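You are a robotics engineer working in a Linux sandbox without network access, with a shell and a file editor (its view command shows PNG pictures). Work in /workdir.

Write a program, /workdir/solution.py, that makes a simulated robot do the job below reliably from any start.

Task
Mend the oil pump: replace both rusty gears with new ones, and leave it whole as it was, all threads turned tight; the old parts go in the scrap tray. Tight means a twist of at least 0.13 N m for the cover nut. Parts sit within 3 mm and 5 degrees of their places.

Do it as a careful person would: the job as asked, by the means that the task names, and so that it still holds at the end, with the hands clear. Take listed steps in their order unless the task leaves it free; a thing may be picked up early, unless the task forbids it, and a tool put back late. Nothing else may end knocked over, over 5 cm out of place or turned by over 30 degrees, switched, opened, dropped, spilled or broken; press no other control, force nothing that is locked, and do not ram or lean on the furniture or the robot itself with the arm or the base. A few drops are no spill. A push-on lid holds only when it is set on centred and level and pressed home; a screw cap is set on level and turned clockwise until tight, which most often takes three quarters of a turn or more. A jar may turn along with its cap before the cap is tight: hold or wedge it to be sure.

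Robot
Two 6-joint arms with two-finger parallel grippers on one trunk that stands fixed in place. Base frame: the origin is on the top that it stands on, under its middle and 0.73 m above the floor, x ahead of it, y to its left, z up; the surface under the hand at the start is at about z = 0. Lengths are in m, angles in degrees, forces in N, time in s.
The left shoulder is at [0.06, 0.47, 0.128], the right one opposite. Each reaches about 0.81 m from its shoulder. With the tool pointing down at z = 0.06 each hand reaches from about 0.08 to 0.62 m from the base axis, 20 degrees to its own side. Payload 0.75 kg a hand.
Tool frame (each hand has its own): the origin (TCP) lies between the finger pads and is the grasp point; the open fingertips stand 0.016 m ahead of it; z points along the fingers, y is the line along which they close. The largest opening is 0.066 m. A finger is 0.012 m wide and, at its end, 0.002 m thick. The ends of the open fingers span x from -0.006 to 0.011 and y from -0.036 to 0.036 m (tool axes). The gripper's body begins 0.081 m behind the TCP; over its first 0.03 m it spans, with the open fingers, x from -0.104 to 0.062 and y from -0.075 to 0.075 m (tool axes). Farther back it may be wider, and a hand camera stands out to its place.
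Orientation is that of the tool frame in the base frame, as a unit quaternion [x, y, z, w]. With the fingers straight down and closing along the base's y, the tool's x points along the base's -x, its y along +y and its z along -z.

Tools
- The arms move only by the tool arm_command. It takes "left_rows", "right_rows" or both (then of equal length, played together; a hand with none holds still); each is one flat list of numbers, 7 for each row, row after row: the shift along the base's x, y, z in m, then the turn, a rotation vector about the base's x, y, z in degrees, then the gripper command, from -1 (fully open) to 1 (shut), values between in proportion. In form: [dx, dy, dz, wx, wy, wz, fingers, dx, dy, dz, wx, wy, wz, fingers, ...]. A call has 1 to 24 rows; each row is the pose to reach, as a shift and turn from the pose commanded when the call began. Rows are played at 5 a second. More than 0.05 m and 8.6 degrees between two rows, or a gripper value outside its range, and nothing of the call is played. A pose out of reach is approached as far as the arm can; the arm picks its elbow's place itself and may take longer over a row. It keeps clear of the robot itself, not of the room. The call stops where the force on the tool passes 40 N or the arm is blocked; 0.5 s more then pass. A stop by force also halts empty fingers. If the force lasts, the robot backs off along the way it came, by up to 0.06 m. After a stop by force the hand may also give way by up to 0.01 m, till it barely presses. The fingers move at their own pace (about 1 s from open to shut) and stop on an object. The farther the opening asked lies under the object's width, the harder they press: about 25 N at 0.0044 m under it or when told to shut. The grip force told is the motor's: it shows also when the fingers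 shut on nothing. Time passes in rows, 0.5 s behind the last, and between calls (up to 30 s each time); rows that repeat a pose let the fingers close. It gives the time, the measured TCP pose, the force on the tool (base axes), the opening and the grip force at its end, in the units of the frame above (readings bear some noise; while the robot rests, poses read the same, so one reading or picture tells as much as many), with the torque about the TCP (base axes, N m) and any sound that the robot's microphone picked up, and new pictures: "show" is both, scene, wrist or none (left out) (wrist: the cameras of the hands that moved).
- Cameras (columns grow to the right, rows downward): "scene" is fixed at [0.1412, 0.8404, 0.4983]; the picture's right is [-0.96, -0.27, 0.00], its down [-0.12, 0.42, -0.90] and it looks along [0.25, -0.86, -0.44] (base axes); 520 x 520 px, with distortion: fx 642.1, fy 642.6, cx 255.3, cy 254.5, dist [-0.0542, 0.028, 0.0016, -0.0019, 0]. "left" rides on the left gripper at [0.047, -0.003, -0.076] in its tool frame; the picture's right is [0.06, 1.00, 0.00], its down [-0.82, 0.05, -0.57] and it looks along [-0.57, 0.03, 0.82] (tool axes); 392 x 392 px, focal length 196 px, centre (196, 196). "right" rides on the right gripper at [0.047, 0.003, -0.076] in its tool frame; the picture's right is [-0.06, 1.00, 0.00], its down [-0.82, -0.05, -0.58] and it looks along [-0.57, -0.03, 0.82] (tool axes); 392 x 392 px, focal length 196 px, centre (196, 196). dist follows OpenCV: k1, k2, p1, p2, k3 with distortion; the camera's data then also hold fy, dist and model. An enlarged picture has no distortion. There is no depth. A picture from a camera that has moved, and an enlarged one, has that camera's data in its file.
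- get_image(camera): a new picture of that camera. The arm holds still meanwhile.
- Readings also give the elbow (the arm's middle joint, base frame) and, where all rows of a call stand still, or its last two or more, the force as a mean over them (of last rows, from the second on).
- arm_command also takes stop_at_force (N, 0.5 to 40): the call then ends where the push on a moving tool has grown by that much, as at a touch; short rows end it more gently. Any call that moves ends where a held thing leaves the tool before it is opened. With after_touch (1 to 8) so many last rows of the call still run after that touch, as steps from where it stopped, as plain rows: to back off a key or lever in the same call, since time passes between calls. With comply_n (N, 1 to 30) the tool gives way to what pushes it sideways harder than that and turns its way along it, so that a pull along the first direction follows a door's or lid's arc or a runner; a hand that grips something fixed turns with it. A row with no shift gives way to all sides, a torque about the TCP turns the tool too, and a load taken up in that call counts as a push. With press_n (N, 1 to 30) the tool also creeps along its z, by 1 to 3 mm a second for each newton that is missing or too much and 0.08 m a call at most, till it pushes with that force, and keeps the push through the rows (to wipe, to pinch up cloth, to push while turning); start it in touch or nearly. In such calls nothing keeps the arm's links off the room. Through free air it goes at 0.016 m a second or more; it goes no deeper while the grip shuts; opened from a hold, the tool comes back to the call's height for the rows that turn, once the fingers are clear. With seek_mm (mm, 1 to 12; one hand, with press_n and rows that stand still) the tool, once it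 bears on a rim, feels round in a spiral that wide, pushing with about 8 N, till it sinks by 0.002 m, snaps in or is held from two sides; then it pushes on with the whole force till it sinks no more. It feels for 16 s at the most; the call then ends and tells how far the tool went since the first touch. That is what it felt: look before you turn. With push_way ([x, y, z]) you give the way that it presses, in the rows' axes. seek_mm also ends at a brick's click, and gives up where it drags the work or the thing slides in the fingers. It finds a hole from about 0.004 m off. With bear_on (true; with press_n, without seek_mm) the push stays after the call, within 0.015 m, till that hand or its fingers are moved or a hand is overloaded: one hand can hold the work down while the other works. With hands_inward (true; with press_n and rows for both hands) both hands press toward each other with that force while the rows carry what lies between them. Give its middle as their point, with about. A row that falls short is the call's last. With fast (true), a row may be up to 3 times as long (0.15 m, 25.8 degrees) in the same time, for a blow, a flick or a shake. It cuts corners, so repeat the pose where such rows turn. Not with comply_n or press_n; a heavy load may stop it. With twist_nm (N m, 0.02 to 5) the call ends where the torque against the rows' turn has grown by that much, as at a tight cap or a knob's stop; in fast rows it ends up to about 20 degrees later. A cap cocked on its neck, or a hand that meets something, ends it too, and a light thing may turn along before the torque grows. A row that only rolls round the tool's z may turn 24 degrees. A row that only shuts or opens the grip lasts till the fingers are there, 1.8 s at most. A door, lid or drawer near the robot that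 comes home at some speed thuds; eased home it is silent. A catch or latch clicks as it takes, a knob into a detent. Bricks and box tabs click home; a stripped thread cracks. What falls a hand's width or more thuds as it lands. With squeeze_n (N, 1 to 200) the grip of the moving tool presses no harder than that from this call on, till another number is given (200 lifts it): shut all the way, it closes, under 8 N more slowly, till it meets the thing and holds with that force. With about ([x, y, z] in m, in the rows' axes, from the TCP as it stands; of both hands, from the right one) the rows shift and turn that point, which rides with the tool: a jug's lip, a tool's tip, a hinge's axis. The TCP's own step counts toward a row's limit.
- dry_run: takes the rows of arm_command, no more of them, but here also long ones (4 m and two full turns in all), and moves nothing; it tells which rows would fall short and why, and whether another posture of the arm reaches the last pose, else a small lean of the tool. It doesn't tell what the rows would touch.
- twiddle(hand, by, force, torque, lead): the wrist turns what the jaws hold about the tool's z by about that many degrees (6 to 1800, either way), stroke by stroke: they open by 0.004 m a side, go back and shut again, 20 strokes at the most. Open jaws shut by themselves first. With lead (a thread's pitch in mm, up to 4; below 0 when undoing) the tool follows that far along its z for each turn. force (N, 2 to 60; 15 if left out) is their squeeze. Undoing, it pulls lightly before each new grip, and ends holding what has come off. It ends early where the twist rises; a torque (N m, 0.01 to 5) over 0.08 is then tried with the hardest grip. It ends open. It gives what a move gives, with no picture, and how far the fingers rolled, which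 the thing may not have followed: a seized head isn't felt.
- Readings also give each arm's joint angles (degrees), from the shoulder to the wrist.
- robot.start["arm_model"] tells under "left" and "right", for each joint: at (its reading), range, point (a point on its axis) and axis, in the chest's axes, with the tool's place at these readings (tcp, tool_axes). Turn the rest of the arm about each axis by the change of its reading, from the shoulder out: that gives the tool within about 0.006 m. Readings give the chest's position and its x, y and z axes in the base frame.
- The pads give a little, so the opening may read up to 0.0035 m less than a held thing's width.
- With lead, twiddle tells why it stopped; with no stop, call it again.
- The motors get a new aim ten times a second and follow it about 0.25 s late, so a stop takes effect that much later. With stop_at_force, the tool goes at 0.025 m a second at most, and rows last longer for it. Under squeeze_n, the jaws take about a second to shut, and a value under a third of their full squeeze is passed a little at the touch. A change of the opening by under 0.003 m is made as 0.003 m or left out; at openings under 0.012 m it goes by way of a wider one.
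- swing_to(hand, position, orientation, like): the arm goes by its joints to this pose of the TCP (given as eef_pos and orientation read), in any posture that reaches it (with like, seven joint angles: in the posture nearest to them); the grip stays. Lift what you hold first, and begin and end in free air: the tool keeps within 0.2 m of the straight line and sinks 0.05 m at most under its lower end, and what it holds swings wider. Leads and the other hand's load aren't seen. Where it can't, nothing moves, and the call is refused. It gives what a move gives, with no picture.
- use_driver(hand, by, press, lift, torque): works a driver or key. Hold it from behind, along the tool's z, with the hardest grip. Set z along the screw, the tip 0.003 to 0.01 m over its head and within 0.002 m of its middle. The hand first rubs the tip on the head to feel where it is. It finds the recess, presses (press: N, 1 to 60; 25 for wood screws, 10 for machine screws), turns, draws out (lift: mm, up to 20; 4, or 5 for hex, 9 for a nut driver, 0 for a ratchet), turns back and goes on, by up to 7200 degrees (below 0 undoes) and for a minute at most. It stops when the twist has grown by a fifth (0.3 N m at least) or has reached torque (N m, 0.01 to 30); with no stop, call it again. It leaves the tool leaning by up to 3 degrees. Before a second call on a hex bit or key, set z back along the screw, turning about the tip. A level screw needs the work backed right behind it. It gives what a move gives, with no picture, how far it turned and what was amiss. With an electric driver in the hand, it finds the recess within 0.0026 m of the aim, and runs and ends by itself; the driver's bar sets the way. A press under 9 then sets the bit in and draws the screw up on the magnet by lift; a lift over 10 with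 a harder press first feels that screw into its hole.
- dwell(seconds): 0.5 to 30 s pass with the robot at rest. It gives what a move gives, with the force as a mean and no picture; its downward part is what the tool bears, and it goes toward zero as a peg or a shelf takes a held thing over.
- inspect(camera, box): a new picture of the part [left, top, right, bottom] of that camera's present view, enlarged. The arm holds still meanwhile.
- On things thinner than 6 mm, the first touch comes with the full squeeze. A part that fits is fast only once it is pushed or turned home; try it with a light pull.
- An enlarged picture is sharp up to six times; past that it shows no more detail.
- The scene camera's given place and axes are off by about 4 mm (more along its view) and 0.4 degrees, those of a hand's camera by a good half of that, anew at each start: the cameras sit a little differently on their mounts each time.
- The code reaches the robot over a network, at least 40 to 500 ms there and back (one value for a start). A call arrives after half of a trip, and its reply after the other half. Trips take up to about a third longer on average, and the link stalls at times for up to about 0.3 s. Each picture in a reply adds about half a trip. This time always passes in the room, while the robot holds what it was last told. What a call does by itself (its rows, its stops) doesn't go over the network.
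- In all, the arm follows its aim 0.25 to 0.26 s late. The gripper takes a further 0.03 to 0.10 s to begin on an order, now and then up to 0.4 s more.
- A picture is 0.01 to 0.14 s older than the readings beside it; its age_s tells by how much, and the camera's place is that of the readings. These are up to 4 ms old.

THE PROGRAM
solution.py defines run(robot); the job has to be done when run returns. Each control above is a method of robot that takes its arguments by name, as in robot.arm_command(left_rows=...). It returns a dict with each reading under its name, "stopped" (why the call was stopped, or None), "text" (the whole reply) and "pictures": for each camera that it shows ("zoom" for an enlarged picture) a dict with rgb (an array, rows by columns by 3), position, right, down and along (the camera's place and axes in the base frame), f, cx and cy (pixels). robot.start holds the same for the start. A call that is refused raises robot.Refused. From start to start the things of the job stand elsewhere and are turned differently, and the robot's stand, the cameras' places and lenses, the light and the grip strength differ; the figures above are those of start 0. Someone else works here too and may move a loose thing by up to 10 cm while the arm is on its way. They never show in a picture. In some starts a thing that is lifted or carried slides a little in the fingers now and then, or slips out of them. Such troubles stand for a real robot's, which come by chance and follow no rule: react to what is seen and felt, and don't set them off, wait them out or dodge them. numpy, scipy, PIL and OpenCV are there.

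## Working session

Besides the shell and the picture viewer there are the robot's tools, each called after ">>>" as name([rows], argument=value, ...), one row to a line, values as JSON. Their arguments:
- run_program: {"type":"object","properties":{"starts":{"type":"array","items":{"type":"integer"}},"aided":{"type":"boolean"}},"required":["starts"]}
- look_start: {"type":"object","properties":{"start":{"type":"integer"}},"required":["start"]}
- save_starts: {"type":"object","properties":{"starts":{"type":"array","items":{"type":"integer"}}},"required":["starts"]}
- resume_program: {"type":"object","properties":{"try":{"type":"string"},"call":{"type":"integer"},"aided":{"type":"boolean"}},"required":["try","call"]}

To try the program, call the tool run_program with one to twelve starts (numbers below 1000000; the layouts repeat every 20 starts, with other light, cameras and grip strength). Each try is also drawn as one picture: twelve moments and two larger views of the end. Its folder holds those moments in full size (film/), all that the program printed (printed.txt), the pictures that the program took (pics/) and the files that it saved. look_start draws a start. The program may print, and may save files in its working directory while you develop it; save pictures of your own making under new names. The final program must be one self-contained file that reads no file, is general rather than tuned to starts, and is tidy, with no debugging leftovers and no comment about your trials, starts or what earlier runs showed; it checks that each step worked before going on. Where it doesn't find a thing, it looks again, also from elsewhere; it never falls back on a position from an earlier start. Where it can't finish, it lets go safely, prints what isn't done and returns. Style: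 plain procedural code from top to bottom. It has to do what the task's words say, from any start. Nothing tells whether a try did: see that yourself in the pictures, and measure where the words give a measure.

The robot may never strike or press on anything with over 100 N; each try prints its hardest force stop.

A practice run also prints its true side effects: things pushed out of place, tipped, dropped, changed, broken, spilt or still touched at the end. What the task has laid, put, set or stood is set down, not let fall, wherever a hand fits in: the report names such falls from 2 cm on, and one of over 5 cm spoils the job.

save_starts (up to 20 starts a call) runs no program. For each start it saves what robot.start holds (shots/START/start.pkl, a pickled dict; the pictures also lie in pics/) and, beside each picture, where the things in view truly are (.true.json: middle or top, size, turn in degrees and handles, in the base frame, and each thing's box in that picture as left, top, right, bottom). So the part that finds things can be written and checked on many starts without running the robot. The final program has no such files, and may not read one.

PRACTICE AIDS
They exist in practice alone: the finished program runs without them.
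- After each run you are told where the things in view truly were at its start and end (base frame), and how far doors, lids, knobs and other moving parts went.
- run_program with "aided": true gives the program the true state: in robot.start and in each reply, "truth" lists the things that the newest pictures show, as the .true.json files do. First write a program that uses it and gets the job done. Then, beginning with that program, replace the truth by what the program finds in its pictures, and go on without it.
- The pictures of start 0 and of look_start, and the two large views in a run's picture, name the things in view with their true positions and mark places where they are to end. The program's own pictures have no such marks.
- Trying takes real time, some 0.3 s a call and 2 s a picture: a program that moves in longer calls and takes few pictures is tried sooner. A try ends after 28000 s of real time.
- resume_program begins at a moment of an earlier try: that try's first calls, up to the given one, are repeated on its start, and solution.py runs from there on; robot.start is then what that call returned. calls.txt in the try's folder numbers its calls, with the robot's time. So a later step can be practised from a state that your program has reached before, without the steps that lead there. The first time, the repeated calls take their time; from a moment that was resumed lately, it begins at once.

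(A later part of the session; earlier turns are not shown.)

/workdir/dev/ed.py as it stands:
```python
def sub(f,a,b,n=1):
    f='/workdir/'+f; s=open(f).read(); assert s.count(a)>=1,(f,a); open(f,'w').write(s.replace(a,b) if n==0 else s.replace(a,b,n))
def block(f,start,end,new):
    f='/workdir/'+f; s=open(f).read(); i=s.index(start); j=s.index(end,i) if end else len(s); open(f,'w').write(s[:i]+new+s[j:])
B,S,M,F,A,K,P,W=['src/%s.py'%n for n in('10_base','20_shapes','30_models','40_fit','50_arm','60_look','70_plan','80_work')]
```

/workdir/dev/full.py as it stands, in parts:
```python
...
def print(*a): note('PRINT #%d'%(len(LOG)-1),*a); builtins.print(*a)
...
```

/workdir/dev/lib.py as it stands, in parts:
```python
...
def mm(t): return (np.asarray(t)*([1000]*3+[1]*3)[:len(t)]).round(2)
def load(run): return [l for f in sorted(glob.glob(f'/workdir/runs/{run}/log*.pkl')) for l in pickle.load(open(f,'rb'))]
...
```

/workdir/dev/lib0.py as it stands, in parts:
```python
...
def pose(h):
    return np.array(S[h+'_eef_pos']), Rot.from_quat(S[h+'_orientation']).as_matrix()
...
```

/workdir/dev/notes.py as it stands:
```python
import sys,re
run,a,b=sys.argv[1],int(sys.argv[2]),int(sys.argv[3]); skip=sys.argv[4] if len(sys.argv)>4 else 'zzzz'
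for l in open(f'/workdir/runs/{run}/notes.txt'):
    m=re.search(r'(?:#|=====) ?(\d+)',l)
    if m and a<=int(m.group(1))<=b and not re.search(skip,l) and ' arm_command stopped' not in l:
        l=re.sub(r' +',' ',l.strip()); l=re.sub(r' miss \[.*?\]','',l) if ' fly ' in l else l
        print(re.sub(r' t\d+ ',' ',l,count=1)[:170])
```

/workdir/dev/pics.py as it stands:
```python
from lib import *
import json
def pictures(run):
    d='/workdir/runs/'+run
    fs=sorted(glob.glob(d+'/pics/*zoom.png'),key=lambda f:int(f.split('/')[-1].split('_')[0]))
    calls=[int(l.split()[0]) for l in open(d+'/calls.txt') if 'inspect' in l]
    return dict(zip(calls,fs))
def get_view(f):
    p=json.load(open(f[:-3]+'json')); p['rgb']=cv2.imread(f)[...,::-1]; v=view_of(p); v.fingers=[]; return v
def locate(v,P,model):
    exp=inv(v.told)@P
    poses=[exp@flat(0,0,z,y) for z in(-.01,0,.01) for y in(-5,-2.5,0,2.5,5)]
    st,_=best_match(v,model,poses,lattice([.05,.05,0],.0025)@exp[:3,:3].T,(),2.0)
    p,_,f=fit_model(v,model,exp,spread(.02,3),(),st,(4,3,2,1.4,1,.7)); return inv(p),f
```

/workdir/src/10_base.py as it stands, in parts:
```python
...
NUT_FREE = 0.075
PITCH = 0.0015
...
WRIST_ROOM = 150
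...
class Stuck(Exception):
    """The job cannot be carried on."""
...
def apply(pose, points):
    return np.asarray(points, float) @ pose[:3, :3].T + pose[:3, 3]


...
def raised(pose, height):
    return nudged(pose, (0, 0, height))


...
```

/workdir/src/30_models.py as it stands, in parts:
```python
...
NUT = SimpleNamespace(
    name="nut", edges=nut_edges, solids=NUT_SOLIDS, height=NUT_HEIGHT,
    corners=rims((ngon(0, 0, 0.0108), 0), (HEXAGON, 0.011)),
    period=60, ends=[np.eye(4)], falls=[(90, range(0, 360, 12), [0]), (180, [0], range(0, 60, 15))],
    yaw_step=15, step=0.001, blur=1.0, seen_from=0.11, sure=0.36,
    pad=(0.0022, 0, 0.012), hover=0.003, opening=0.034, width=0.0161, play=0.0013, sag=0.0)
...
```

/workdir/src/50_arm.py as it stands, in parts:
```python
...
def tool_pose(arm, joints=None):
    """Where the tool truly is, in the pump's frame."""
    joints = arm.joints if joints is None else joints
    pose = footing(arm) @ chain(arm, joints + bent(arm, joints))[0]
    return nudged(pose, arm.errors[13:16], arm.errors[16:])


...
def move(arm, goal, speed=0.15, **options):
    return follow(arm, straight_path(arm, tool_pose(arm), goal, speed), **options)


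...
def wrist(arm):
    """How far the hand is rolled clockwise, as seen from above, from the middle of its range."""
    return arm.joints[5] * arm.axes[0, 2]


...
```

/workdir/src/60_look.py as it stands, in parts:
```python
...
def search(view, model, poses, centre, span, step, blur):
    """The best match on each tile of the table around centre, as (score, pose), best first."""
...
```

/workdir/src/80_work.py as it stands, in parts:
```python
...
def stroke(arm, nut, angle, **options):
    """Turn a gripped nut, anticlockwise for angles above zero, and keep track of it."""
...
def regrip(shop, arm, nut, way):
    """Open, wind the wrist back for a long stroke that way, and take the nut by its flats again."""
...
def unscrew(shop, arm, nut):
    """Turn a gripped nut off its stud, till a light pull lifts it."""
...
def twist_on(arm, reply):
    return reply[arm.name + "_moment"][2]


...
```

```bash
cd /workdir && cat > dev/q2.py <<'P'
import sys,re,glob,os; sys.path.insert(0,'dev')
from lib import *
from multiprocessing import Pool
def one(run):
    try: L=load(run)
    except Exception as e: return []
    notes=open(f'runs/{run}/notes.txt').read().split('\n'); out=[]; seq=[]; zt=None
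    for k,l in enumerate(notes):
        m=re.search(r'#(\d+) .*recognise +nut True [\d.]+ \(\S+ \S+ (\S+) .*ERR \[ *\S+ +\S+ +(\S+) *\]',l)
        if m: zv=float(m.group(2)); zt=zv-float(m.group(3))
        m=re.search(r'#(\d+) .*stroke +(\d+) z(\S+) ([lr])',l)
        if m and float(m.group(3))>74.69:
            i=int(m.group(1)); h={'l':'left','r':'right'}[m.group(4)]
            if i+1>=len(L): continue
            z=[L[j][2][h+'_eef_pos'][2]*1000 for j in (i-1,i,i+1)]
            seq.append('%.1f/%.1f:%+.1f,%+.1f'%(zv+int(m.group(2))/240,zt+int(m.group(2))/240,z[1]-z[0],z[2]-z[1]))
        if '=====' in l and seq: out.append(' '.join(seq)); seq=[]
    if seq: out.append(' '.join(seq))
    return out
runs=[os.path.basename(r) for r in sorted(glob.glob('runs/02[0-8]_*')) if os.path.exists(r+'/notes.txt')]
with Pool(4) as p:
    for r,o in zip(runs,p.map(one,runs,1)): print(r[:3],r[9:],' | '.join(o))
P
time python3 dev/q2.py
```

```text
020 100 75.6/75.2:+1.1,+5.9 | 75.7/75.3:+1.0,+4.5
020 101 75.0/75.2:+1.3,+6.5 | 75.2/74.2:+1.3,+0.1 76.2/75.3:+1.0,+6.4
020 105 75.7/75.2:+1.5,+4.9 | 74.8/74.2:+1.6,+0.1 76.0/75.2:+0.9,+4.6
020 108 75.6/75.4:+1.1,+6.1 | 75.2/74.2:+1.4,+0.1 76.3/75.3:+1.1,+6.3
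020 112 75.7/75.2:+1.3,+6.4 | 74.8/74.2:+1.5,+0.1 76.2/75.2:+1.0,+4.4
020 113 75.6/75.3:+1.3,+6.0 | 75.5/75.2:+1.1,+6.1
020 114 75.3/75.3:+1.5,+7.2 | 75.3/75.3:+0.8,+6.2
020 115 75.7/75.4:+1.9,+5.9 | 75.5/75.4:+1.3,+2.9 76.4/76.3:+0.2,+6.0
020 116 75.6/75.4:+1.7,+5.9 | 75.0/74.3:+0.9,+0.2 76.3/75.2:+1.1,+6.3
020 117 75.2/75.4:+2.1,+7.2 | 74.6/74.2:+1.2,+0.2 75.8/75.3:+1.2,+5.5
020 118 75.3/75.3:+0.9,+6.2 | 75.2/75.2:+1.3,+3.8 76.5/76.2:-0.2,+4.5
020 119 75.5/75.4:+1.2,+7.3 | 74.8/74.3:+1.3,+0.1 75.8/75.3:+1.0,+5.8
022 111 74.7/74.3:+1.5,-0.1 75.7/75.3:+1.8,+5.2 | 75.7/74.4:+1.4,+1.5 76.6/75.2:+1.4,+6.8
022 120 75.6/75.3:+1.0,+6.8 | 75.7/75.4:+0.9,+5.3
022 124 75.5/75.2:+1.0,+3.7 76.5/76.4:+0.0,+3.4 76.5/76.4:+0.1,+6.2 | 74.8/74.2:+1.4,+0.6 76.2/75.2:+0.8,+5.8
022 125 75.3/75.2:+1.2,+4.1 | 75.0/74.2:+1.1,+0.1 76.2/75.2:+0.7,+5.0
022 126 75.8/75.2:+1.4,+4.5 | 75.3/74.2:+1.5,+2.2 76.8/75.4:+1.3,+6.9
022 131 75.5/75.2:+1.2,+6.0 | 75.2/74.2:+1.4,+0.2 76.5/75.4:+1.2,+6.5
023 126 75.4/75.3:+1.1,+5.3 | 75.3/74.2:+1.5,+1.6 76.5/75.2:+1.1,+7.2
023 132 75.8/75.2:+1.0,+3.4 76.5/76.2:+4.7,+2.6 76.2/76.3:+5.3,+3.6 | 75.1/74.2:+1.3,+0.0 76.5/75.2:+1.2,+5.7
023 134 75.7/75.4:+2.0,+6.6 | 74.8/75.2:+2.5,+5.8
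023 135 75.7/75.4:+1.2,+4.7 | 75.5/75.3:+1.1,+4.2
023 136 75.5/75.4:+1.2,+5.4 | 75.2/74.2:+1.1,+0.0 76.2/75.3:+1.0,+5.4
023 137 75.4/75.4:+0.9,+6.3 | 75.7/75.3:+1.2,+6.6
023 138 75.3/75.4:+0.9,+5.1 | 74.8/74.2:+1.5,+0.2 76.2/75.2:+1.2,+5.0
023 139 75.5/75.3:+0.9,+5.0 | 74.8/74.3:+1.7,+2.0 76.0/75.4:+1.2,+6.7
023 148 75.5/75.4:+1.3,+5.3 | 75.2/74.2:+1.6,+0.7 76.5/75.2:+1.1,+4.9
023 151 75.4/75.3:+0.8,+5.9 | 75.3/74.2:+1.4,+0.5 76.5/75.3:+1.2,+5.9
024 120 75.6/75.4:+1.4,+5.7 | 75.5/75.4:+1.1,+4.0
024 132 75.6/75.4:+1.1,+5.8 | 75.0/74.4:+1.5,+0.0 76.1/75.3:+1.1,+5.6
024 134 75.5/75.2:+1.2,+5.6 | 75.2/74.4:+1.4,+0.1 76.3/75.3:+1.0,+4.8
024 143 75.0/75.3:+2.5,+8.5 | 74.6/74.2:+1.6,-1.0 76.0/75.4:+1.1,+5.7
024 144 75.7/75.2:+0.8,+3.3 76.6/76.3:+5.2,+4.7 | 75.0/74.3:+1.1,+0.1 76.5/75.4:+1.0,+4.6
024 145 75.3/75.2:+1.3,+7.5 | 74.7/74.2:+1.1,+0.2 76.0/75.4:+1.2,+4.7
024 147 74.7/74.2:+1.3,+0.1 75.9/75.4:+1.4,+5.7 | 74.8/74.2:+1.4,+0.1 76.2/75.2:+0.9,+6.9
024 149 75.8/75.3:+0.9,+5.1 | 75.8/75.3:+1.3,+4.1
024 150 75.0/75.3:+0.9,+4.4 | 75.3/74.3:+1.3,+0.1 76.6/75.2:+1.2,+8.0
024 153 75.5/75.4:+1.2,+6.2 | 75.3/75.4:+1.9,+4.8
025 143 75.0/75.3:+2.5,+6.8 | 76.0/75.4:+1.0,+5.4
025 150 75.2/75.2:+0.8,+7.1 | 75.5/74.2:+1.5,+0.1 76.5/75.3:+1.4,+5.3
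025 154 75.6/75.3:+1.7,+5.7 | 75.3/75.3:+1.7,+5.3
025 155 75.5/75.3:+1.1,+5.7 | 74.7/74.2:+1.5,+0.8 75.8/75.2:+1.1,+4.3
025 156 75.7/75.4:+1.7,+6.1 | 75.0/74.2:+1.3,+0.1 76.5/75.3:+1.4,+5.3
025 157 75.0/75.4:+1.8,+5.8 | 75.7/75.4:+1.3,+6.2
027 143 75.2/75.3:+1.3,+9.0 | 75.8/75.3:+1.2,+5.3
027 156 75.7/75.2:+1.7,+5.0 | 75.0/74.3:+1.6,+0.1 76.2/75.3:+1.4,+6.2
027 157 75.0/75.4:+1.5,+7.9 | 75.6/75.2:+1.1,+4.9
027 160 75.5/75.3:+1.2,+4.4 | 75.7/75.4:+1.0,+3.6 76.5/76.4:+0.2,+3.3 76.2/76.1:+0.0,+5.3
027 161 75.8/75.4:+1.4,+6.1 | 74.9/74.3:+1.3,+0.1 76.0/75.2:+0.9,+5.1
027 164 75.2/75.3:+1.2,+2.3 76.0/76.3:-0.2,+3.5 76.1/76.3:+0.0,+3.5 76.1/76.2:+0.2,+7.7 | 74.8/74.2:+1.6,+1.2 76.3/75.2:+1.6,+5.8
027 166 75.4/75.2:+1.0,+5.5 | 75.2/74.2:+1.7,+0.4 76.5/75.2:+1.3,+7.7
027 168 75.2/75.4:+1.2,+5.7 | 75.0/74.2:+1.2,+0.0 76.2/75.3:+1.4,+6.0
027 171 75.7/75.2:+1.2,+4.4 | 75.6/74.3:+1.5,+0.1 77.0/75.3:+1.0,+5.8
027 173 75.8/75.2:+1.2,+6.1 | 75.8/75.3:+1.5,+6.1
028 143 75.2/75.4:+1.6,+6.0 | 74.8/74.4:+1.1,+0.1 76.0/75.2:+1.1,+5.9
028 156 75.7/75.4:+1.1,+5.7 | 75.3/74.4:+1.5,+0.1 76.3/75.2:+1.5,+5.6
028 158 75.2/75.4:+1.3,+5.5 | 74.8/74.2:+1.2,+0.2 76.0/75.2:+1.2,+5.4
028 160 75.7/75.2:+2.5,+6.5 | 75.5/75.3:+1.2,+4.5
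028 164 75.2/75.2:+1.1,+3.4 76.3/76.3:-0.1,+2.7 76.3/76.2:+0.7,+4.9 | 75.1/74.3:+1.2,+0.2 76.2/75.2:+1.4,+5.7
028 165 75.5/75.2:+1.0,+3.4 76.3/76.3:+0.3,+1.6 76.4/76.3:-0.3,+2.3 76.3/76.2:+0.0,+1.9 76.3/76.2:+2.6,+3.0 76.5/76.4:+4.9,+2.3
028 166 75.7/75.2:+1.2,+6.6 | 75.2/74.2:+1.2,+0.4 76.6/75.3:+1.0,+8.2
028 167 75.5/75.4:+1.1,+5.3 | 75.8/75.2:+1.0,+5.5
028 168 75.5/75.4:+2.0,+6.6 | 75.0/74.2:+1.1,+0.1 76.2/75.3:+0.9,+6.4
028 169 75.3/75.3:+1.1,+6.0 | 75.2/75.2:+1.5,+7.1
028 173 76.1/75.3:+1.2,+7.0 | 75.4/75.3:+1.8,+5.5
real	0m7.515s
user	0m2.408s
sys	0m3.709s
```

```bash
cd /workdir && python3 - <<'P'
import sys; sys.path.insert(0,'dev')
from ed import *
block(W,"def unscrew(","def twist_on(",'''def unscrew(shop, arm, nut):
    """Turn a gripped nut off its stud, till it rides up or a light pull lifts it."""
    stroke(arm, nut, 16, step=4)
    pull = 0.0075
    for _ in range(16):
        angle, over_nut = max(0, wrist(arm) + WRIST_ROOM), tool_pose(arm)[2, 3] - nut.pose[2, 3]
        stroke(arm, nut, angle, rise=np.clip(NUT_FREE - nut.pose[2, 3], 0, angle / 360 * PITCH))
        if nut.pose[2, 3] > NUT_FREE - 0.0003:
            move(arm, raised(tool_pose(arm), pull), speed=0.03, least=np.inf)
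            pull = min(pull + 0.003, 0.014)
        if tool_pose(arm)[2, 3] - over_nut > NUT_FREE + 0.0035:
            nut.pose[:3, 3] = *apply(tool_pose(arm), NUT.pad)[:2], tool_pose(arm)[2, 3] - over_nut
            return
        regrip(shop, arm, nut, 1)
    raise Stuck("a cover nut does not come off")


''')
P
grep -n "INJECT\|=====" runs/028_start143/notes.txt | head -6; python3 dev/notes.py 028_start143 232 250 | head -40; echo; grep -n "HEM\|PRINT" runs/028_start160/notes.txt; python3 dev/notes.py 028_start160 425 460 "sight_pump" | head -50
```

```text
42:===== 40 put_aside nut
82:===== 132 put_aside nut
121:===== 204 put_aside cover
131:#215 INJECT cover (53.5 -16.4 92.6 y0.2 t1.1)
#232 fly r (29.1 -84.2 215.1) h-180 lean0 q[74, 15, 73, 0, 91, -5] calls 1
#233 sight_pump True 0.69 moved [ 0.8 0.7 -0.4 -0.2 -0.1 -0. ]
#233 detect cover 0.24 (29.0 -83.3 8.1 y2.7 t6.6) cover 0.19 (28.4 -79.9 6.8 y3.0 t0.9) cover 0.11 (29.1 -20.8 -0.8 y0.5 t3.4) cpu 2.2
#234 detect cover 0.32 (29.1 -83.6 8.7 y2.9 t9.3)
#234 detect cover 0.37 (29.0 -83.8 8.3 y-177.2 t10.9) cpu 2.2
#234 detect cover 0.26 (28.4 -76.9 12.3 y2.2 t13.6) cpu 4.2
#234 detect cover 0.24 (28.8 -84.5 7.5 y-177.1 t17.1) cpu 5.3
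#234 detect cover 0.13 (14.2 -51.2 87.1 y135.0 t77.1) cpu 8.2
#235 recognise cover True 0.67 (28.9 -84.6 8.1 y-176.9 t18.7) ERR [ 0.2 -0.5 -0.3] y0 tilt 18
#235 confirm cover True from (29.0 -83.8 8.3 y-177.2 t10.9)
#235 hunt cover(28.9 -84.6 9.0 y3.1 t18.7)ERR [ 0.2 -0.5 0.6] y0 tilt 18 cpu 22.9
# 236 get_image taken
#236 WHERE pump cover [([29.0, -82.0, 15.0], 18)]
#236 choose_grip NONE
PRINT #236 Trying again: no hand can get at the cover.
#239 recognise cover True 0.66 (28.9 -84.6 8.1 y3.1 t18.8) ERR [ 0.2 -0.6 -0.3] y0 tilt 18
#239 confirm cover True from (28.9 -84.6 9.0 y3.1 t18.7)
#239 choose_grip NONE
PRINT #239 Trying again: no hand can get at the cover.
#242 recognise cover True 0.66 (28.9 -84.6 8.0 y3.2 t18.8) ERR [ 0.2 -0.6 -0.3] y0 tilt 18
#242 confirm cover True from (28.9 -84.6 9.0 y3.1 t18.8)
#242 choose_grip NONE
PRINT #242 Trying again: no hand can get at the cover.
#245 recognise cover True 0.66 (28.9 -84.6 8.1 y3.2 t18.8) ERR [ 0.2 -0.5 -0.3] y0 tilt 18
#245 confirm cover True from (28.9 -84.6 9.1 y3.2 t18.8)
#245 choose_grip NONE
PRINT #245 Trying again: no hand can get at the cover.
#248 recognise cover True 0.66 (28.9 -84.6 8.0 y3.1 t18.8) ERR [ 0.2 -0.5 -0.3] y0 tilt 18
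#248 confirm cover True from (28.9 -84.6 9.1 y3.2 t18.8)
#248 choose_grip NONE
PRINT #248 Trying again: no hand can get at the cover.

1:PRINT #0 hem
187:HEM target (-13.5 0.0 58.0 y-19.3 t90.0)
201:PRINT #301 Trying again: laid in a corner.
239:PRINT #340 Trying again: the gear slipped out of the fingers.
295:PRINT #443 Trying again: the fingers do not get to the gear.
303:PRINT #454 Stopped: the right arm is held up. Not done: fit a new gear; put the cover back; tighten a cover nut; tighten a cover nut.
323:PRINT #457 t 936.6 calls 458
#427 settle False calls 8 miss [-2.3 4. 3. 1.8 1.4 -0.8]
#435 settle False calls 8 miss [-1.6 3.8 3.4 0.9 1.4 -1.1]
#443 settle False calls 8 miss [-0.8 3.5 3.1 0.8 0.8 -0.6]
PRINT #443 Trying again: the fingers do not get to the gear.
#447 recognise gear True 0.54 (23.1 119.6 -0.1 y4.7 t0.4) ERR [-1.9 1.3 -0.1] y-0 tilt 0
#448 confirm gear True from (22.7 119.6 0.1 y5.1 t0.3)
#448 choose_grip cost 9.1 right slant 45 cpu 4.8
# 453 STOPPED stopped in row 9 (right hand): the force on the tool passed its limit at 40 N (the readings are from after the stop); the commanded pose is now the measured
# 454 STOPPED stopped in row 7 (right hand): the force on the tool passed its limit at 40 N (the readings are from after the stop); the commanded pose is now the measured
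PRINT #454 Stopped: the right arm is held up. Not done: fit a new gear; put the cover back; tighten a cover nut; tighten a cover nut.
PRINT #457 t 936.6 calls 458
```

```bash
cd /workdir && python3 dev/notes.py 028_start160 405 427 | head -40; python3 dev/notes.py 028_start160 444 460; cat dev/sheet.py dev/pick.py; grep -n "#41[0-9]\|#45[0-9]" runs/028_start160/notes.txt | cut -c1-60 | head -20
```

```text
#407 lower above -1.1 calls 7 miss [-0.3 1. 1.1 -1.9 -0.3 -0.1] w11.0 F[-0.2, 1.8, 0.7] M[-0.09, 0.06, 0.01]
#411 sight_pump True 0.77 moved [ 0. 0.2 -0.2 0. 0.1 -0. ]
#412 recognise gear True 0.71 (-15.2 0.4 11.1 y37.4 t0.2) ERR [ 0.1 -0.1 -0.9] y0 tilt 180
#412 attempt DONE cpu 149.6
===== 412 fit_gear gear
#412 choose_grip cost 8.2 right slant 45 cpu 4.8
#414 fly l (-403.5 -89.6 275.6) h71 lean1 q[10, -28, 108, -3, 99, -22] calls 2
#416 fly r (32.5 111.6 120.2) h-49 lean43 q[59, 21, 94, -36, 34, -124] calls 2
#417 recognise gear True 0.52 (23.4 120.1 0.0 y5.1 t0.2) ERR [-1.5 1.9 0. ] y0 tilt 0
#419 recognise gear True 0.55 (22.7 119.6 0.1 y5.1 t0.3) ERR [-2.2 1.3 0.1] y0 tilt 0
#427 settle False calls 8 miss [-2.3 4. 3. 1.8 1.4 -0.8]
#447 recognise gear True 0.54 (23.1 119.6 -0.1 y4.7 t0.4) ERR [-1.9 1.3 -0.1] y-0 tilt 0
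#448 confirm gear True from (22.7 119.6 0.1 y5.1 t0.3)
#448 choose_grip cost 9.1 right slant 45 cpu 4.8
# 453 STOPPED stopped in row 9 (right hand): the force on the tool passed its limit at 40 N (the readings are from after the stop); the commanded pose is now the measured
# 454 STOPPED stopped in row 7 (right hand): the force on the tool passed its limit at 40 N (the readings are from after the stop); the commanded pose is now the measured
PRINT #454 Stopped: the right arm is held up. Not done: fit a new gear; put the cover back; tighten a cover nut; tighten a cover nut.
PRINT #457 t 936.6 calls 458
import cv2,glob,sys,numpy as np
d='/workdir/runs/'+sys.argv[1]; a,b=float(sys.argv[2]),float(sys.argv[3]); out=sys.argv[4] if len(sys.argv)>4 else 'a'
fs=sorted(glob.glob(d+'/pics/*zoom.png'),key=lambda f:int(f.split('/')[-1].split('_')[0]))
calls=[l.split() for l in open(d+'/calls.txt') if 'inspect' in l]
ims=[]
for f,c in zip(fs,calls):
    if a<float(c[1])<b:
        im=cv2.resize(cv2.imread(f),(150,150),interpolation=cv2.INTER_AREA); cv2.putText(im,c[0]+' %ds'%float(c[1]),(2,14),0,.45,(0,255,255),1); ims.append(im)
n=10; ims+=[ims[0]*0]*(-len(ims)%n)
cv2.imwrite('/workdir/tmp/%s.png'%out,np.vstack([np.hstack(ims[k:k+n]) for k in range(0,len(ims),n)])); print(len(fs),len(calls),len(ims))
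from pics import *
ims=[]
for a in sys.argv[1:]:
    r,cs=a.split(':'); F=pictures(r)
    for c in map(int,cs.split(',')):
        c=min(F,key=lambda k:abs(k-c)); im=cv2.resize(cv2.imread(F[c]),(300,300),interpolation=cv2.INTER_AREA); cv2.putText(im,'%s #%d'%(r[-3:],c),(2,14),0,.5,(0,255,255),1); ims.append(im)
cv2.imwrite('../tmp/a.png',mont(ims,5))
283:#411 t842 sight_pump True 0.77 moved [ 0.   0.2 -0.2  0.
284:#412 t842 recognise gear True 0.71 (-15.2 0.4 11.1 y37.4
285:#412 t842 attempt DONE cpu 149.6
287:#412 t842 choose_grip cost 8.2 right slant 45  cpu 4.8
288:#414 t855 fly l (-403.5 -89.6 275.6) h71 lean1 q[10, -28
289:#416 t864 fly r (32.5 111.6 120.2) h-49 lean43 q[59, 21,
290:#417 t864 recognise gear True 0.52 (23.4 120.1 0.0 y5.1 
291:#419 t869 recognise gear True 0.55 (22.7 119.6 0.1 y5.1 
303:PRINT #454 Stopped: the right arm is held up. Not done: 
323:PRINT #457 t 936.6 calls 458
```

View /workdir/runs/028_start160/film.png

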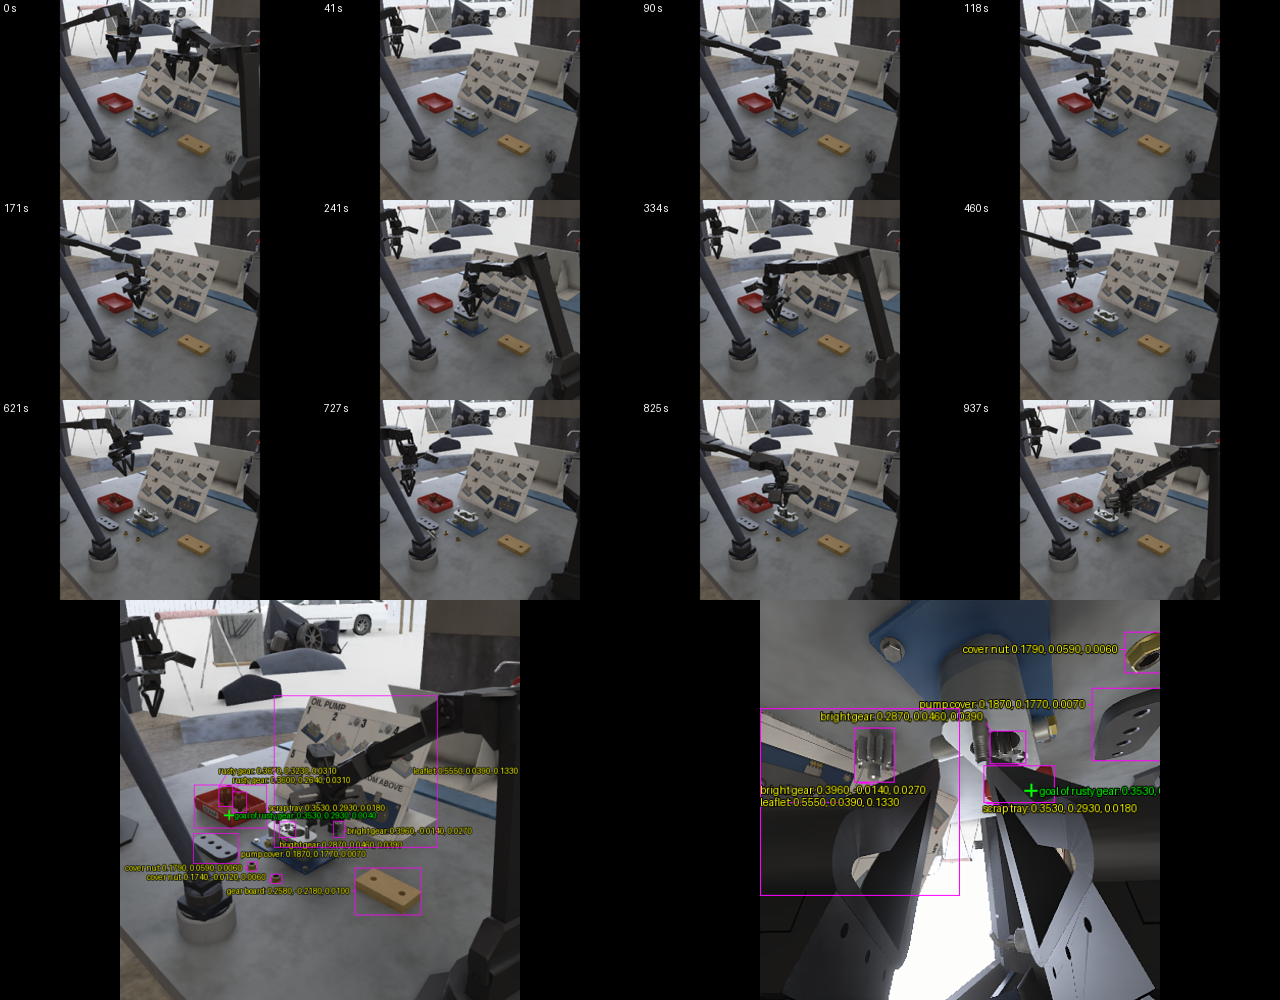

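```bash
cd /workdir && for r in 020_start100 022_start120 024_start120 027_start160 028_start160; do echo $r; grep -A4 "===== .* fit_gear" runs/$r/notes.txt | grep "choose_grip\|fly" | cut -c1-150; done; cat > dev/q1.py <<'P'
import sys; sys.path.insert(0,'dev')
from lib import *
L=load(sys.argv[1]); h=sys.argv[4]
for i in range(int(sys.argv[2]),int(sys.argv[3])):
    name,args,r=L[i][:3]
    if name!='arm_command' or h+'_rows' not in args: continue
    rows=np.array(args[h+'_rows']).reshape(-1,7)
    print(i,len(rows),'last',mm(rows[-1,:6]).round(1),'pos',(np.array(r[h+'_eef_pos'])*1000).round(1),'q',r[h+'_joint angles'],'F',r[h+'_contact_force'],(r['stopped'] or '')[:300])
P
python3 dev/q1.py 028_start160 415 428 right;  python3 dev/q1.py 028_start160 442 458 right
```

```text
020_start100
#261 t474 choose_grip right slant 15 
#262 t478 fly l (-405.7 -88.2 275.6) h70 lean0 q[9, -28, 108, -3, 98, -22] miss [-0.9  2.4  2.2 -0.2 -0.2  0.2] calls 1 
#263 t481 fly r (402.9 38.4 108.6) h121 lean15 q[28, -32, 145, -1, 55, 9] miss [ 0.2 -0.5  2.2  0.1  0.8  0.3] calls 1 
#295 t522 choose_grip right slant 30 cpu 1.6
#296 t528 fly r (23.8 114.8 112.3) h95 lean30 q[62, 37, 63, -26, 73, 74] miss [ 0.7 -0.  -0.8  0.2 -0.1 -0.1] calls 1 
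022_start120
#241 t406 choose_grip right slant 15 
#242 t410 fly l (-406.6 -84.8 274.9) h71 lean0 q[9, -27, 108, -3, 98, -22] miss [-0.   0.2  1.8 -0.6 -0.2 -0.2] calls 1 
#243 t412 fly r (401.7 37.7 110.0) h121 lean14 q[28, -32, 144, 0, 55, 8] miss [ 0.4 -0.5  0.8  0.3  0.8  0. ] calls 1 
#274 t448 choose_grip right slant 30 cpu 1.6
#275 t454 fly r (23.6 114.3 110.6) h95 lean30 q[62, 37, 63, -26, 73, 74] miss [ 0.6  0.4  0.9  0.4  0.  -0.2] calls 1 
024_start120
#262 t444 choose_grip right slant 15 
#263 t447 fly l (-405.4 -84.2 274.3) h70 lean0 q[9, -27, 108, -3, 98, -23] miss [-1.   0.4  2.5 -0.2  0.   0.2] calls 1 
#264 t450 fly r (402.0 40.1 108.6) h121 lean15 q[28, -31, 144, 0, 55, 8] miss [-0.9 -1.9  2.3  0.2  0.7  0.3] calls 1 
#364 t571 choose_grip right slant 30 cpu 1.6
#365 t577 fly r (23.5 113.9 116.6) h94 lean30 q[62, 36, 62, -26, 74, 74] miss [ 0.4  0.4 -5.1  0.4 -0.6  0.2] calls 1 
027_start160
#266 t486 choose_grip cost 4.8 right slant 45  cpu 4.4
#267 t494 fly l (-405.7 -83.5 274.4) h70 lean0 q[9, -27, 108, -3, 98, -22] miss [-0.9 -0.1  3.  -0.2 -0.2  0.1] calls 1 
#268 t497 fly r (391.7 47.2 109.9) h139 lean44 q[31, 11, 112, -2, 103, -7] miss [ 1.4 -1.9  0.4 -0.6 -0.2  0. ] calls 1 
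#407 t803 choose_grip cost 7.7 right slant 50  cpu 5.4
#409 t818 fly r (33.0 112.7 120.7) h-31 lean50 q[54, 17, 103, -23, 12, -151] miss [ 0.2  0.6  0.9  0.  -0.6 -0.1] calls 2 
028_start160
#256 t460 choose_grip cost 5.1 right slant 45  cpu 3.5
#257 t467 fly l (-404.3 -85.1 274.4) h70 lean0 q[9, -28, 108, -3, 98, -22] miss [-2.5  1.2  2.6 -0.2  0.   0.1] calls 1 
#258 t470 fly r (394.3 49.1 109.6) h121 lean45 q[24, 11, 111, 5, 104, 2] miss [ 1.6 -2.1  0.6 -0.2  0.  -0.2] calls 1 
#412 t842 choose_grip cost 8.2 right slant 45  cpu 4.8
#414 t855 fly l (-403.5 -89.6 275.6) h71 lean1 q[10, -28, 108, -3, 99, -22] miss [-3.3  4.8  2.7  0.3 -0.1  0.1] calls 2 
#416 t864 fly r (32.5 111.6 120.2) h-49 lean43 q[59, 21, 94, -36, 34, -124] miss [-1.  -1.4 -9.9  1.3  1.3  0.1] calls 2 
415 24 last [  83.4  257.2 -109.9  -30.6  -23.2  102.7] pos [ 342.6 -178.2  175.2] q [58.3, 0.7, 0.0, 104.3, -29.0, 64.0, -67.2] F [-3.5, -5.7, -1.7] 
416 16 last [ 52.8 143.3 -54.6 -20.3 -17.3  63.7] pos [395.4 -32.3 113.8] q [59.3, 20.6, 0.0, 93.7, -35.6, 34.2, -124.6] F [0.3, 0.6, -0.9] 
418 16 last [  3.    0.6 -52.1  -0.5  -0.6  -0.2] pos [398.8 -32.   62.7] q [59.3, 25.4, 0.0, 97.1, -46.1, 27.9, -113.1] F [1.7, 5.4, -0.2] 
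420 5 last [-1.   0.2 -6.  -0.2  0.1  0.1] pos [398.  -33.7  56. ] q [59.4, 26.0, 0.0, 97.4, -47.3, 28.0, -111.8] F [-0.8, -0.9, -0.7] 
421 4 last [-1.6  0.1 -2.9 -0.1  0.2  0.2] pos [396.  -31.9  54.8] q [59.5, 26.1, 0.0, 97.4, -46.6, 27.5, -112.7] F [0.4, 0.0, -0.9] 
422 4 last [-1.5  0.1 -2.8 -0.1  0.2  0.2] pos [394.7 -32.6  50.4] q [59.6, 26.4, 0.0, 97.9, -47.5, 27.2, -111.7] F [0.7, 0.8, -0.2] 
423 4 last [-1.1  0.1 -1.6 -0.   0.1  0.2] pos [393.2 -32.3  49.3] q [59.6, 26.4, 0.0, 98.1, -47.1, 26.9, -112.1] F [0.4, 0.5, -0.4] 
424 4 last [-0.3 -0.2 -1.2 -0.   0.   0.1] pos [393.7 -33.3  48.3] q [59.5, 26.4, 0.0, 98.1, -47.2, 26.9, -112.5] F [-0.4, -1.8, -0.2] 
425 4 last [-0.3 -0.  -1.   0.   0.   0.1] pos [394.5 -32.8  48.7] q [59.4, 26.4, 0.0, 98.2, -47.4, 26.4, -112.1] F [1.3, 3.6, -1.0] 
426 4 last [-0.9  0.3 -0.2 -0.  -0.   0.1] pos [394.2 -33.   48.6] q [59.5, 26.4, 0.0, 98.3, -47.9, 26.6, -111.4] F [-0.8, -4.0, 1.3] 
427 4 last [-0.6  0.1 -0.9 -0.1 -0.   0. ] pos [394.4 -32.6  48.8] q [59.6, 26.4, 0.0, 98.4, -48.7, 26.4, -110.4] F [2.1, 3.7, -0.6] 
442 4 last [ 0.2  0.1  0.2  0.  -0.1 -0. ] pos [395.5 -31.6  48.5] q [59.8, 26.6, 0.0, 98.6, -52.0, 26.3, -107.2] F [0.9, 0.5, 1.2] 
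443 4 last [ 0.2  0.1  0.2  0.  -0.1 -0. ] pos [395.6 -31.5  48.7] q [59.9, 26.6, 0.0, 98.6, -52.2, 26.4, -106.9] F [-2.3, -3.2, 0.6] 
444 1 last [-3.2 -0.3 -3.  -0.7  0.8  0.6] pos [394.8 -31.8  48.2] q [59.8, 26.6, 0.0, 98.3, -50.4, 26.6, -109.5] F [-2.6, -5.5, 2.3] 
445 1 last [0. 0. 0. 0. 0. 0.] pos [394.4 -31.8  48.4] q [59.8, 26.6, 0.0, 98.3, -49.8, 26.8, -110.4] F [-0.8, -1.4, 3.7] 
446 7 last [ 0.6 -0.2 53.6 -1.3  0.   0.4] pos [393.4 -32.2  92.8] q [59.9, 22.7, 0.0, 94.3, -38.4, 33.9, -123.6] F [1.1, 0.7, -2.0] 
449 4 last [ 1.4 -1.4  2.1 -1.4  0.  -0.4] pos [394.8 -33.5  97.3] q [60.0, 22.7, 0.0, 93.1, -37.4, 36.0, -125.3] F [0.4, -0.7, 0.1] 
450 9 last [-167.7    2.     2.6    0.5   -0.7    0.4] pos [228.1 -31.6 100.5] q [82.4, 13.3, 0.0, 107.8, -49.7, 45.4, -96.5] F [0.3, 4.5, -0.4] 
451 11 last [-5.2 -2.3 -5.7  2.1  2.1 34.6] pos [220.8 -33.2  97.2] q [71.6, 5.9, 0.0, 118.9, -16.0, 15.5, -158.6] F [1.0, 3.5, -0.8] 
452 24 last [ 62.   -2.9  -6.1  35.1  75.4 -97.2] pos [280.2 -37.6  92.6] q [62.8, 9.7, 0.0, 113.8, 1.7, 17.5, -55.0] F [-2.7, -5.4, 0.4] 
453 24 last [  65.6   -0.     2.6   38.6   73.9 -101.5] pos [285.5 -40.9  90.4] q [61.9, 10.2, 0.0, 112.8, 2.5, 19.5, -17.7] F [-0.8, -1.2, 3.5] stopped in row 9 (right hand): the force on the tool passed its limit at 40 N (the readings are from after the stop); the commanded pose is now the measured one
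454 24 last [ 74.8   1.4  -1.9  36.4  70.2 -99.4] pos [283.1 -43.9  87.9] q [62.5, 10.0, 0.0, 113.5, -1.2, 19.5, 9.3] F [-0.2, -1.6, 2.0] stopped in row 7 (right hand): the force on the tool passed its limit at 40 N (the readings are from after the stop); the commanded pose is now the measured one
455 1 last [-0.2 -5.  -7.5 -0.2 -0.7 -1.3] pos [283.1 -44.7  86.8] q [63.0, 9.7, 0.0, 114.8, -5.6, 17.3, 14.6] F [1.8, 4.1, 5.0] 
456 1 last [0. 0. 0. 0. 0. 0.] pos [282.9 -44.9  86.5] q [63.0, 9.7, 0.0, 114.8, -5.9, 17.3, 14.7] F [1.9, 4.8, 4.8] 
457 5 last [-0.5 -0.  18.4  1.  -1.  -0.8] pos [282.8 -49.   97.8] q [63.4, 7.9, 0.0, 115.1, -9.8, 18.7, 18.9] F [1.6, 1.8, 0.5] 
```

```bash
cd /workdir && cat dev/dbg.py | head -70; cat dev/rp.py | head -30; sed -n 1,91p src/20_shapes.py | grep -n "def hand_points" ; grep -n "def hand_points" -A22 src/*.py | cut -d- -f3- | head -40
```

```text
# ================= development only
import pickle as _pk
np.set_printoptions(precision=2, suppress=True, linewidth=200)
LOG=[]; _TXT=[]; RESUME=None; SPY=None
def note(*a):
    _TXT.append(' '.join(str(x) for x in a))
def mm(t): return (np.asarray(t)*([1000]*3+[1]*3)[:len(t)]).round(2)
def _close(a,b):
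    try: return all(a[k]==b[k] or np.allclose(a[k],b[k],atol=2e-3) for k in a) and set(a)==set(b)
    except Exception: return False
class Spy:
    def __init__(s,robot):
        global SPY; SPY=s
        s.r=robot; s.start=robot.start; s.Refused=robot.Refused; s.t=0; s.old=[]; s.warned=False
        if RESUME:
            s.old=_load(RESUME[0])[:RESUME[1]+1]; s.start=s.old[0][2]
        LOG.append(('start',{},s.start))
    def __getattr__(s,name):
        def f(**kw):
            if len(LOG)<len(s.old):
                n0,kw0,r=s.old[len(LOG)]
                if n0!=name: raise RuntimeError('replay differs at %d: %s vs %s'%(len(LOG),name,n0))
                if not s.warned and not _close(kw,kw0): s.warned=True; note('REPLAY ARGS DIFFER from',len(LOG)); print('replay args differ from',len(LOG))
                kw=kw0
                if len(LOG)==len(s.old)-1: note('======= LIVE')
            else: r=getattr(s.r,name)(**kw)
            LOG.append((name,kw,r)); s.t=r.get('time_s',s.t)
            if r.get('stopped'): note('#',len(LOG)-1,'STOPPED',r['stopped'])
            for l in r['text'].split('\n'):
                if ':' in l and (l.split(':')[0] in r) and ('_' in l.split(':')[0] or l.startswith(('chest','left joints','right joints'))): continue
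                if name!='inspect' and l.strip() and 'stops so far' not in l: note('#',len(LOG)-1,name,l)
            return r
        return f
def _load(run):
    import glob
    return [l for f in sorted(glob.glob('/workdir/runs/%s/log*.pkl'%run)) for l in _pk.load(open(f,'rb'))]
def dump():
    for i in range(0,len(LOG),60): _pk.dump(LOG[i:i+60],open('log%02d.pkl'%(i//60),'wb'))
    open('notes.txt','w').write('\n'.join(_TXT)+'\n')
def things(r,name): return [t for t in r['truth'] if t['name']==name]
_run=run
def run(robot):
    import traceback
    try: experiment(Spy(robot))
    except Exception: note(traceback.format_exc()); print(traceback.format_exc()[-600:])
    dump()
# replay a logged run offline with its own code; save the views of a call range
import sys,pickle,copy,types
run,a,b=sys.argv[1],int(sys.argv[2]),int(sys.argv[3])
G={'__name__':'x'}; exec(open('/workdir/runs/%s/solution.py'%run).read(),G)
L=G['_load'](run); G['RESUME']=(run,len(L)); out={}
class End(BaseException): pass
look=G['look']
def lk(arm,*x):
    v=look(arm,*x); n=len(G['LOG'])-1
    if n>b: raise End
    if n>=a:
        w=copy.copy(v); w.tensors={}; w.box=L[n][1]['box']; w.truth=L[n][2].get('truth'); w.P=G['_P']
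        w.things=[(t.kind.name,t.pose.copy()) for t in G['SHOP'].things]; out[n]=w
    return v
G['look']=lk
try: G['experiment'](G['Spy'](types.SimpleNamespace(start=L[0][2],Refused=KeyError)))
except End: pass
pickle.dump(out,open('/workdir/tmp/v_%s.pkl'%run,'wb')); print(run,[(n,v.box[2]-v.box[0]) for n,v in out.items()])
src/30_models.py:43:def hand_points(width):
    finger = np.minimum(FINGER_RIBS + (0, width / 2, 0), 0.075)
    return np.vstack([finger, finger * [1, -1, 1], HAND_BODY])


def finger_edges(width):
    edges = np.vstack([line(a + 0.12 * (b - a), b - 0.08 * (b - a), count)
                       for (a, b), count in zip(FINGER_LINES, (6, 30, 24, 12))])
    edges[:, 1] += width / 2
    return np.vstack([edges, edges * [1, -1, 1, 1, -1, 1, 1]])


def finger_solids(width):
    return [hull((FINGER_CORNERS + [0, width / 2, 0]) * [1, side, 1]) for side in (1, -1)]


def unhidden(edges, eye, solids):
    return edges[~hidden(edges[:, :3], eye, solids)]


PLATE_FOOT, PLATE_RIM = (outline(PLATE, z, 0.0045, BLUE) for z in (0.0004, 0.0052))
BODY_FOOT = outline(BODY, 0.0056, 0.004, BLUE)
PUMP_MARKS = np.vstack([outline(BODY, BODY_TOP, 0.0035),
```

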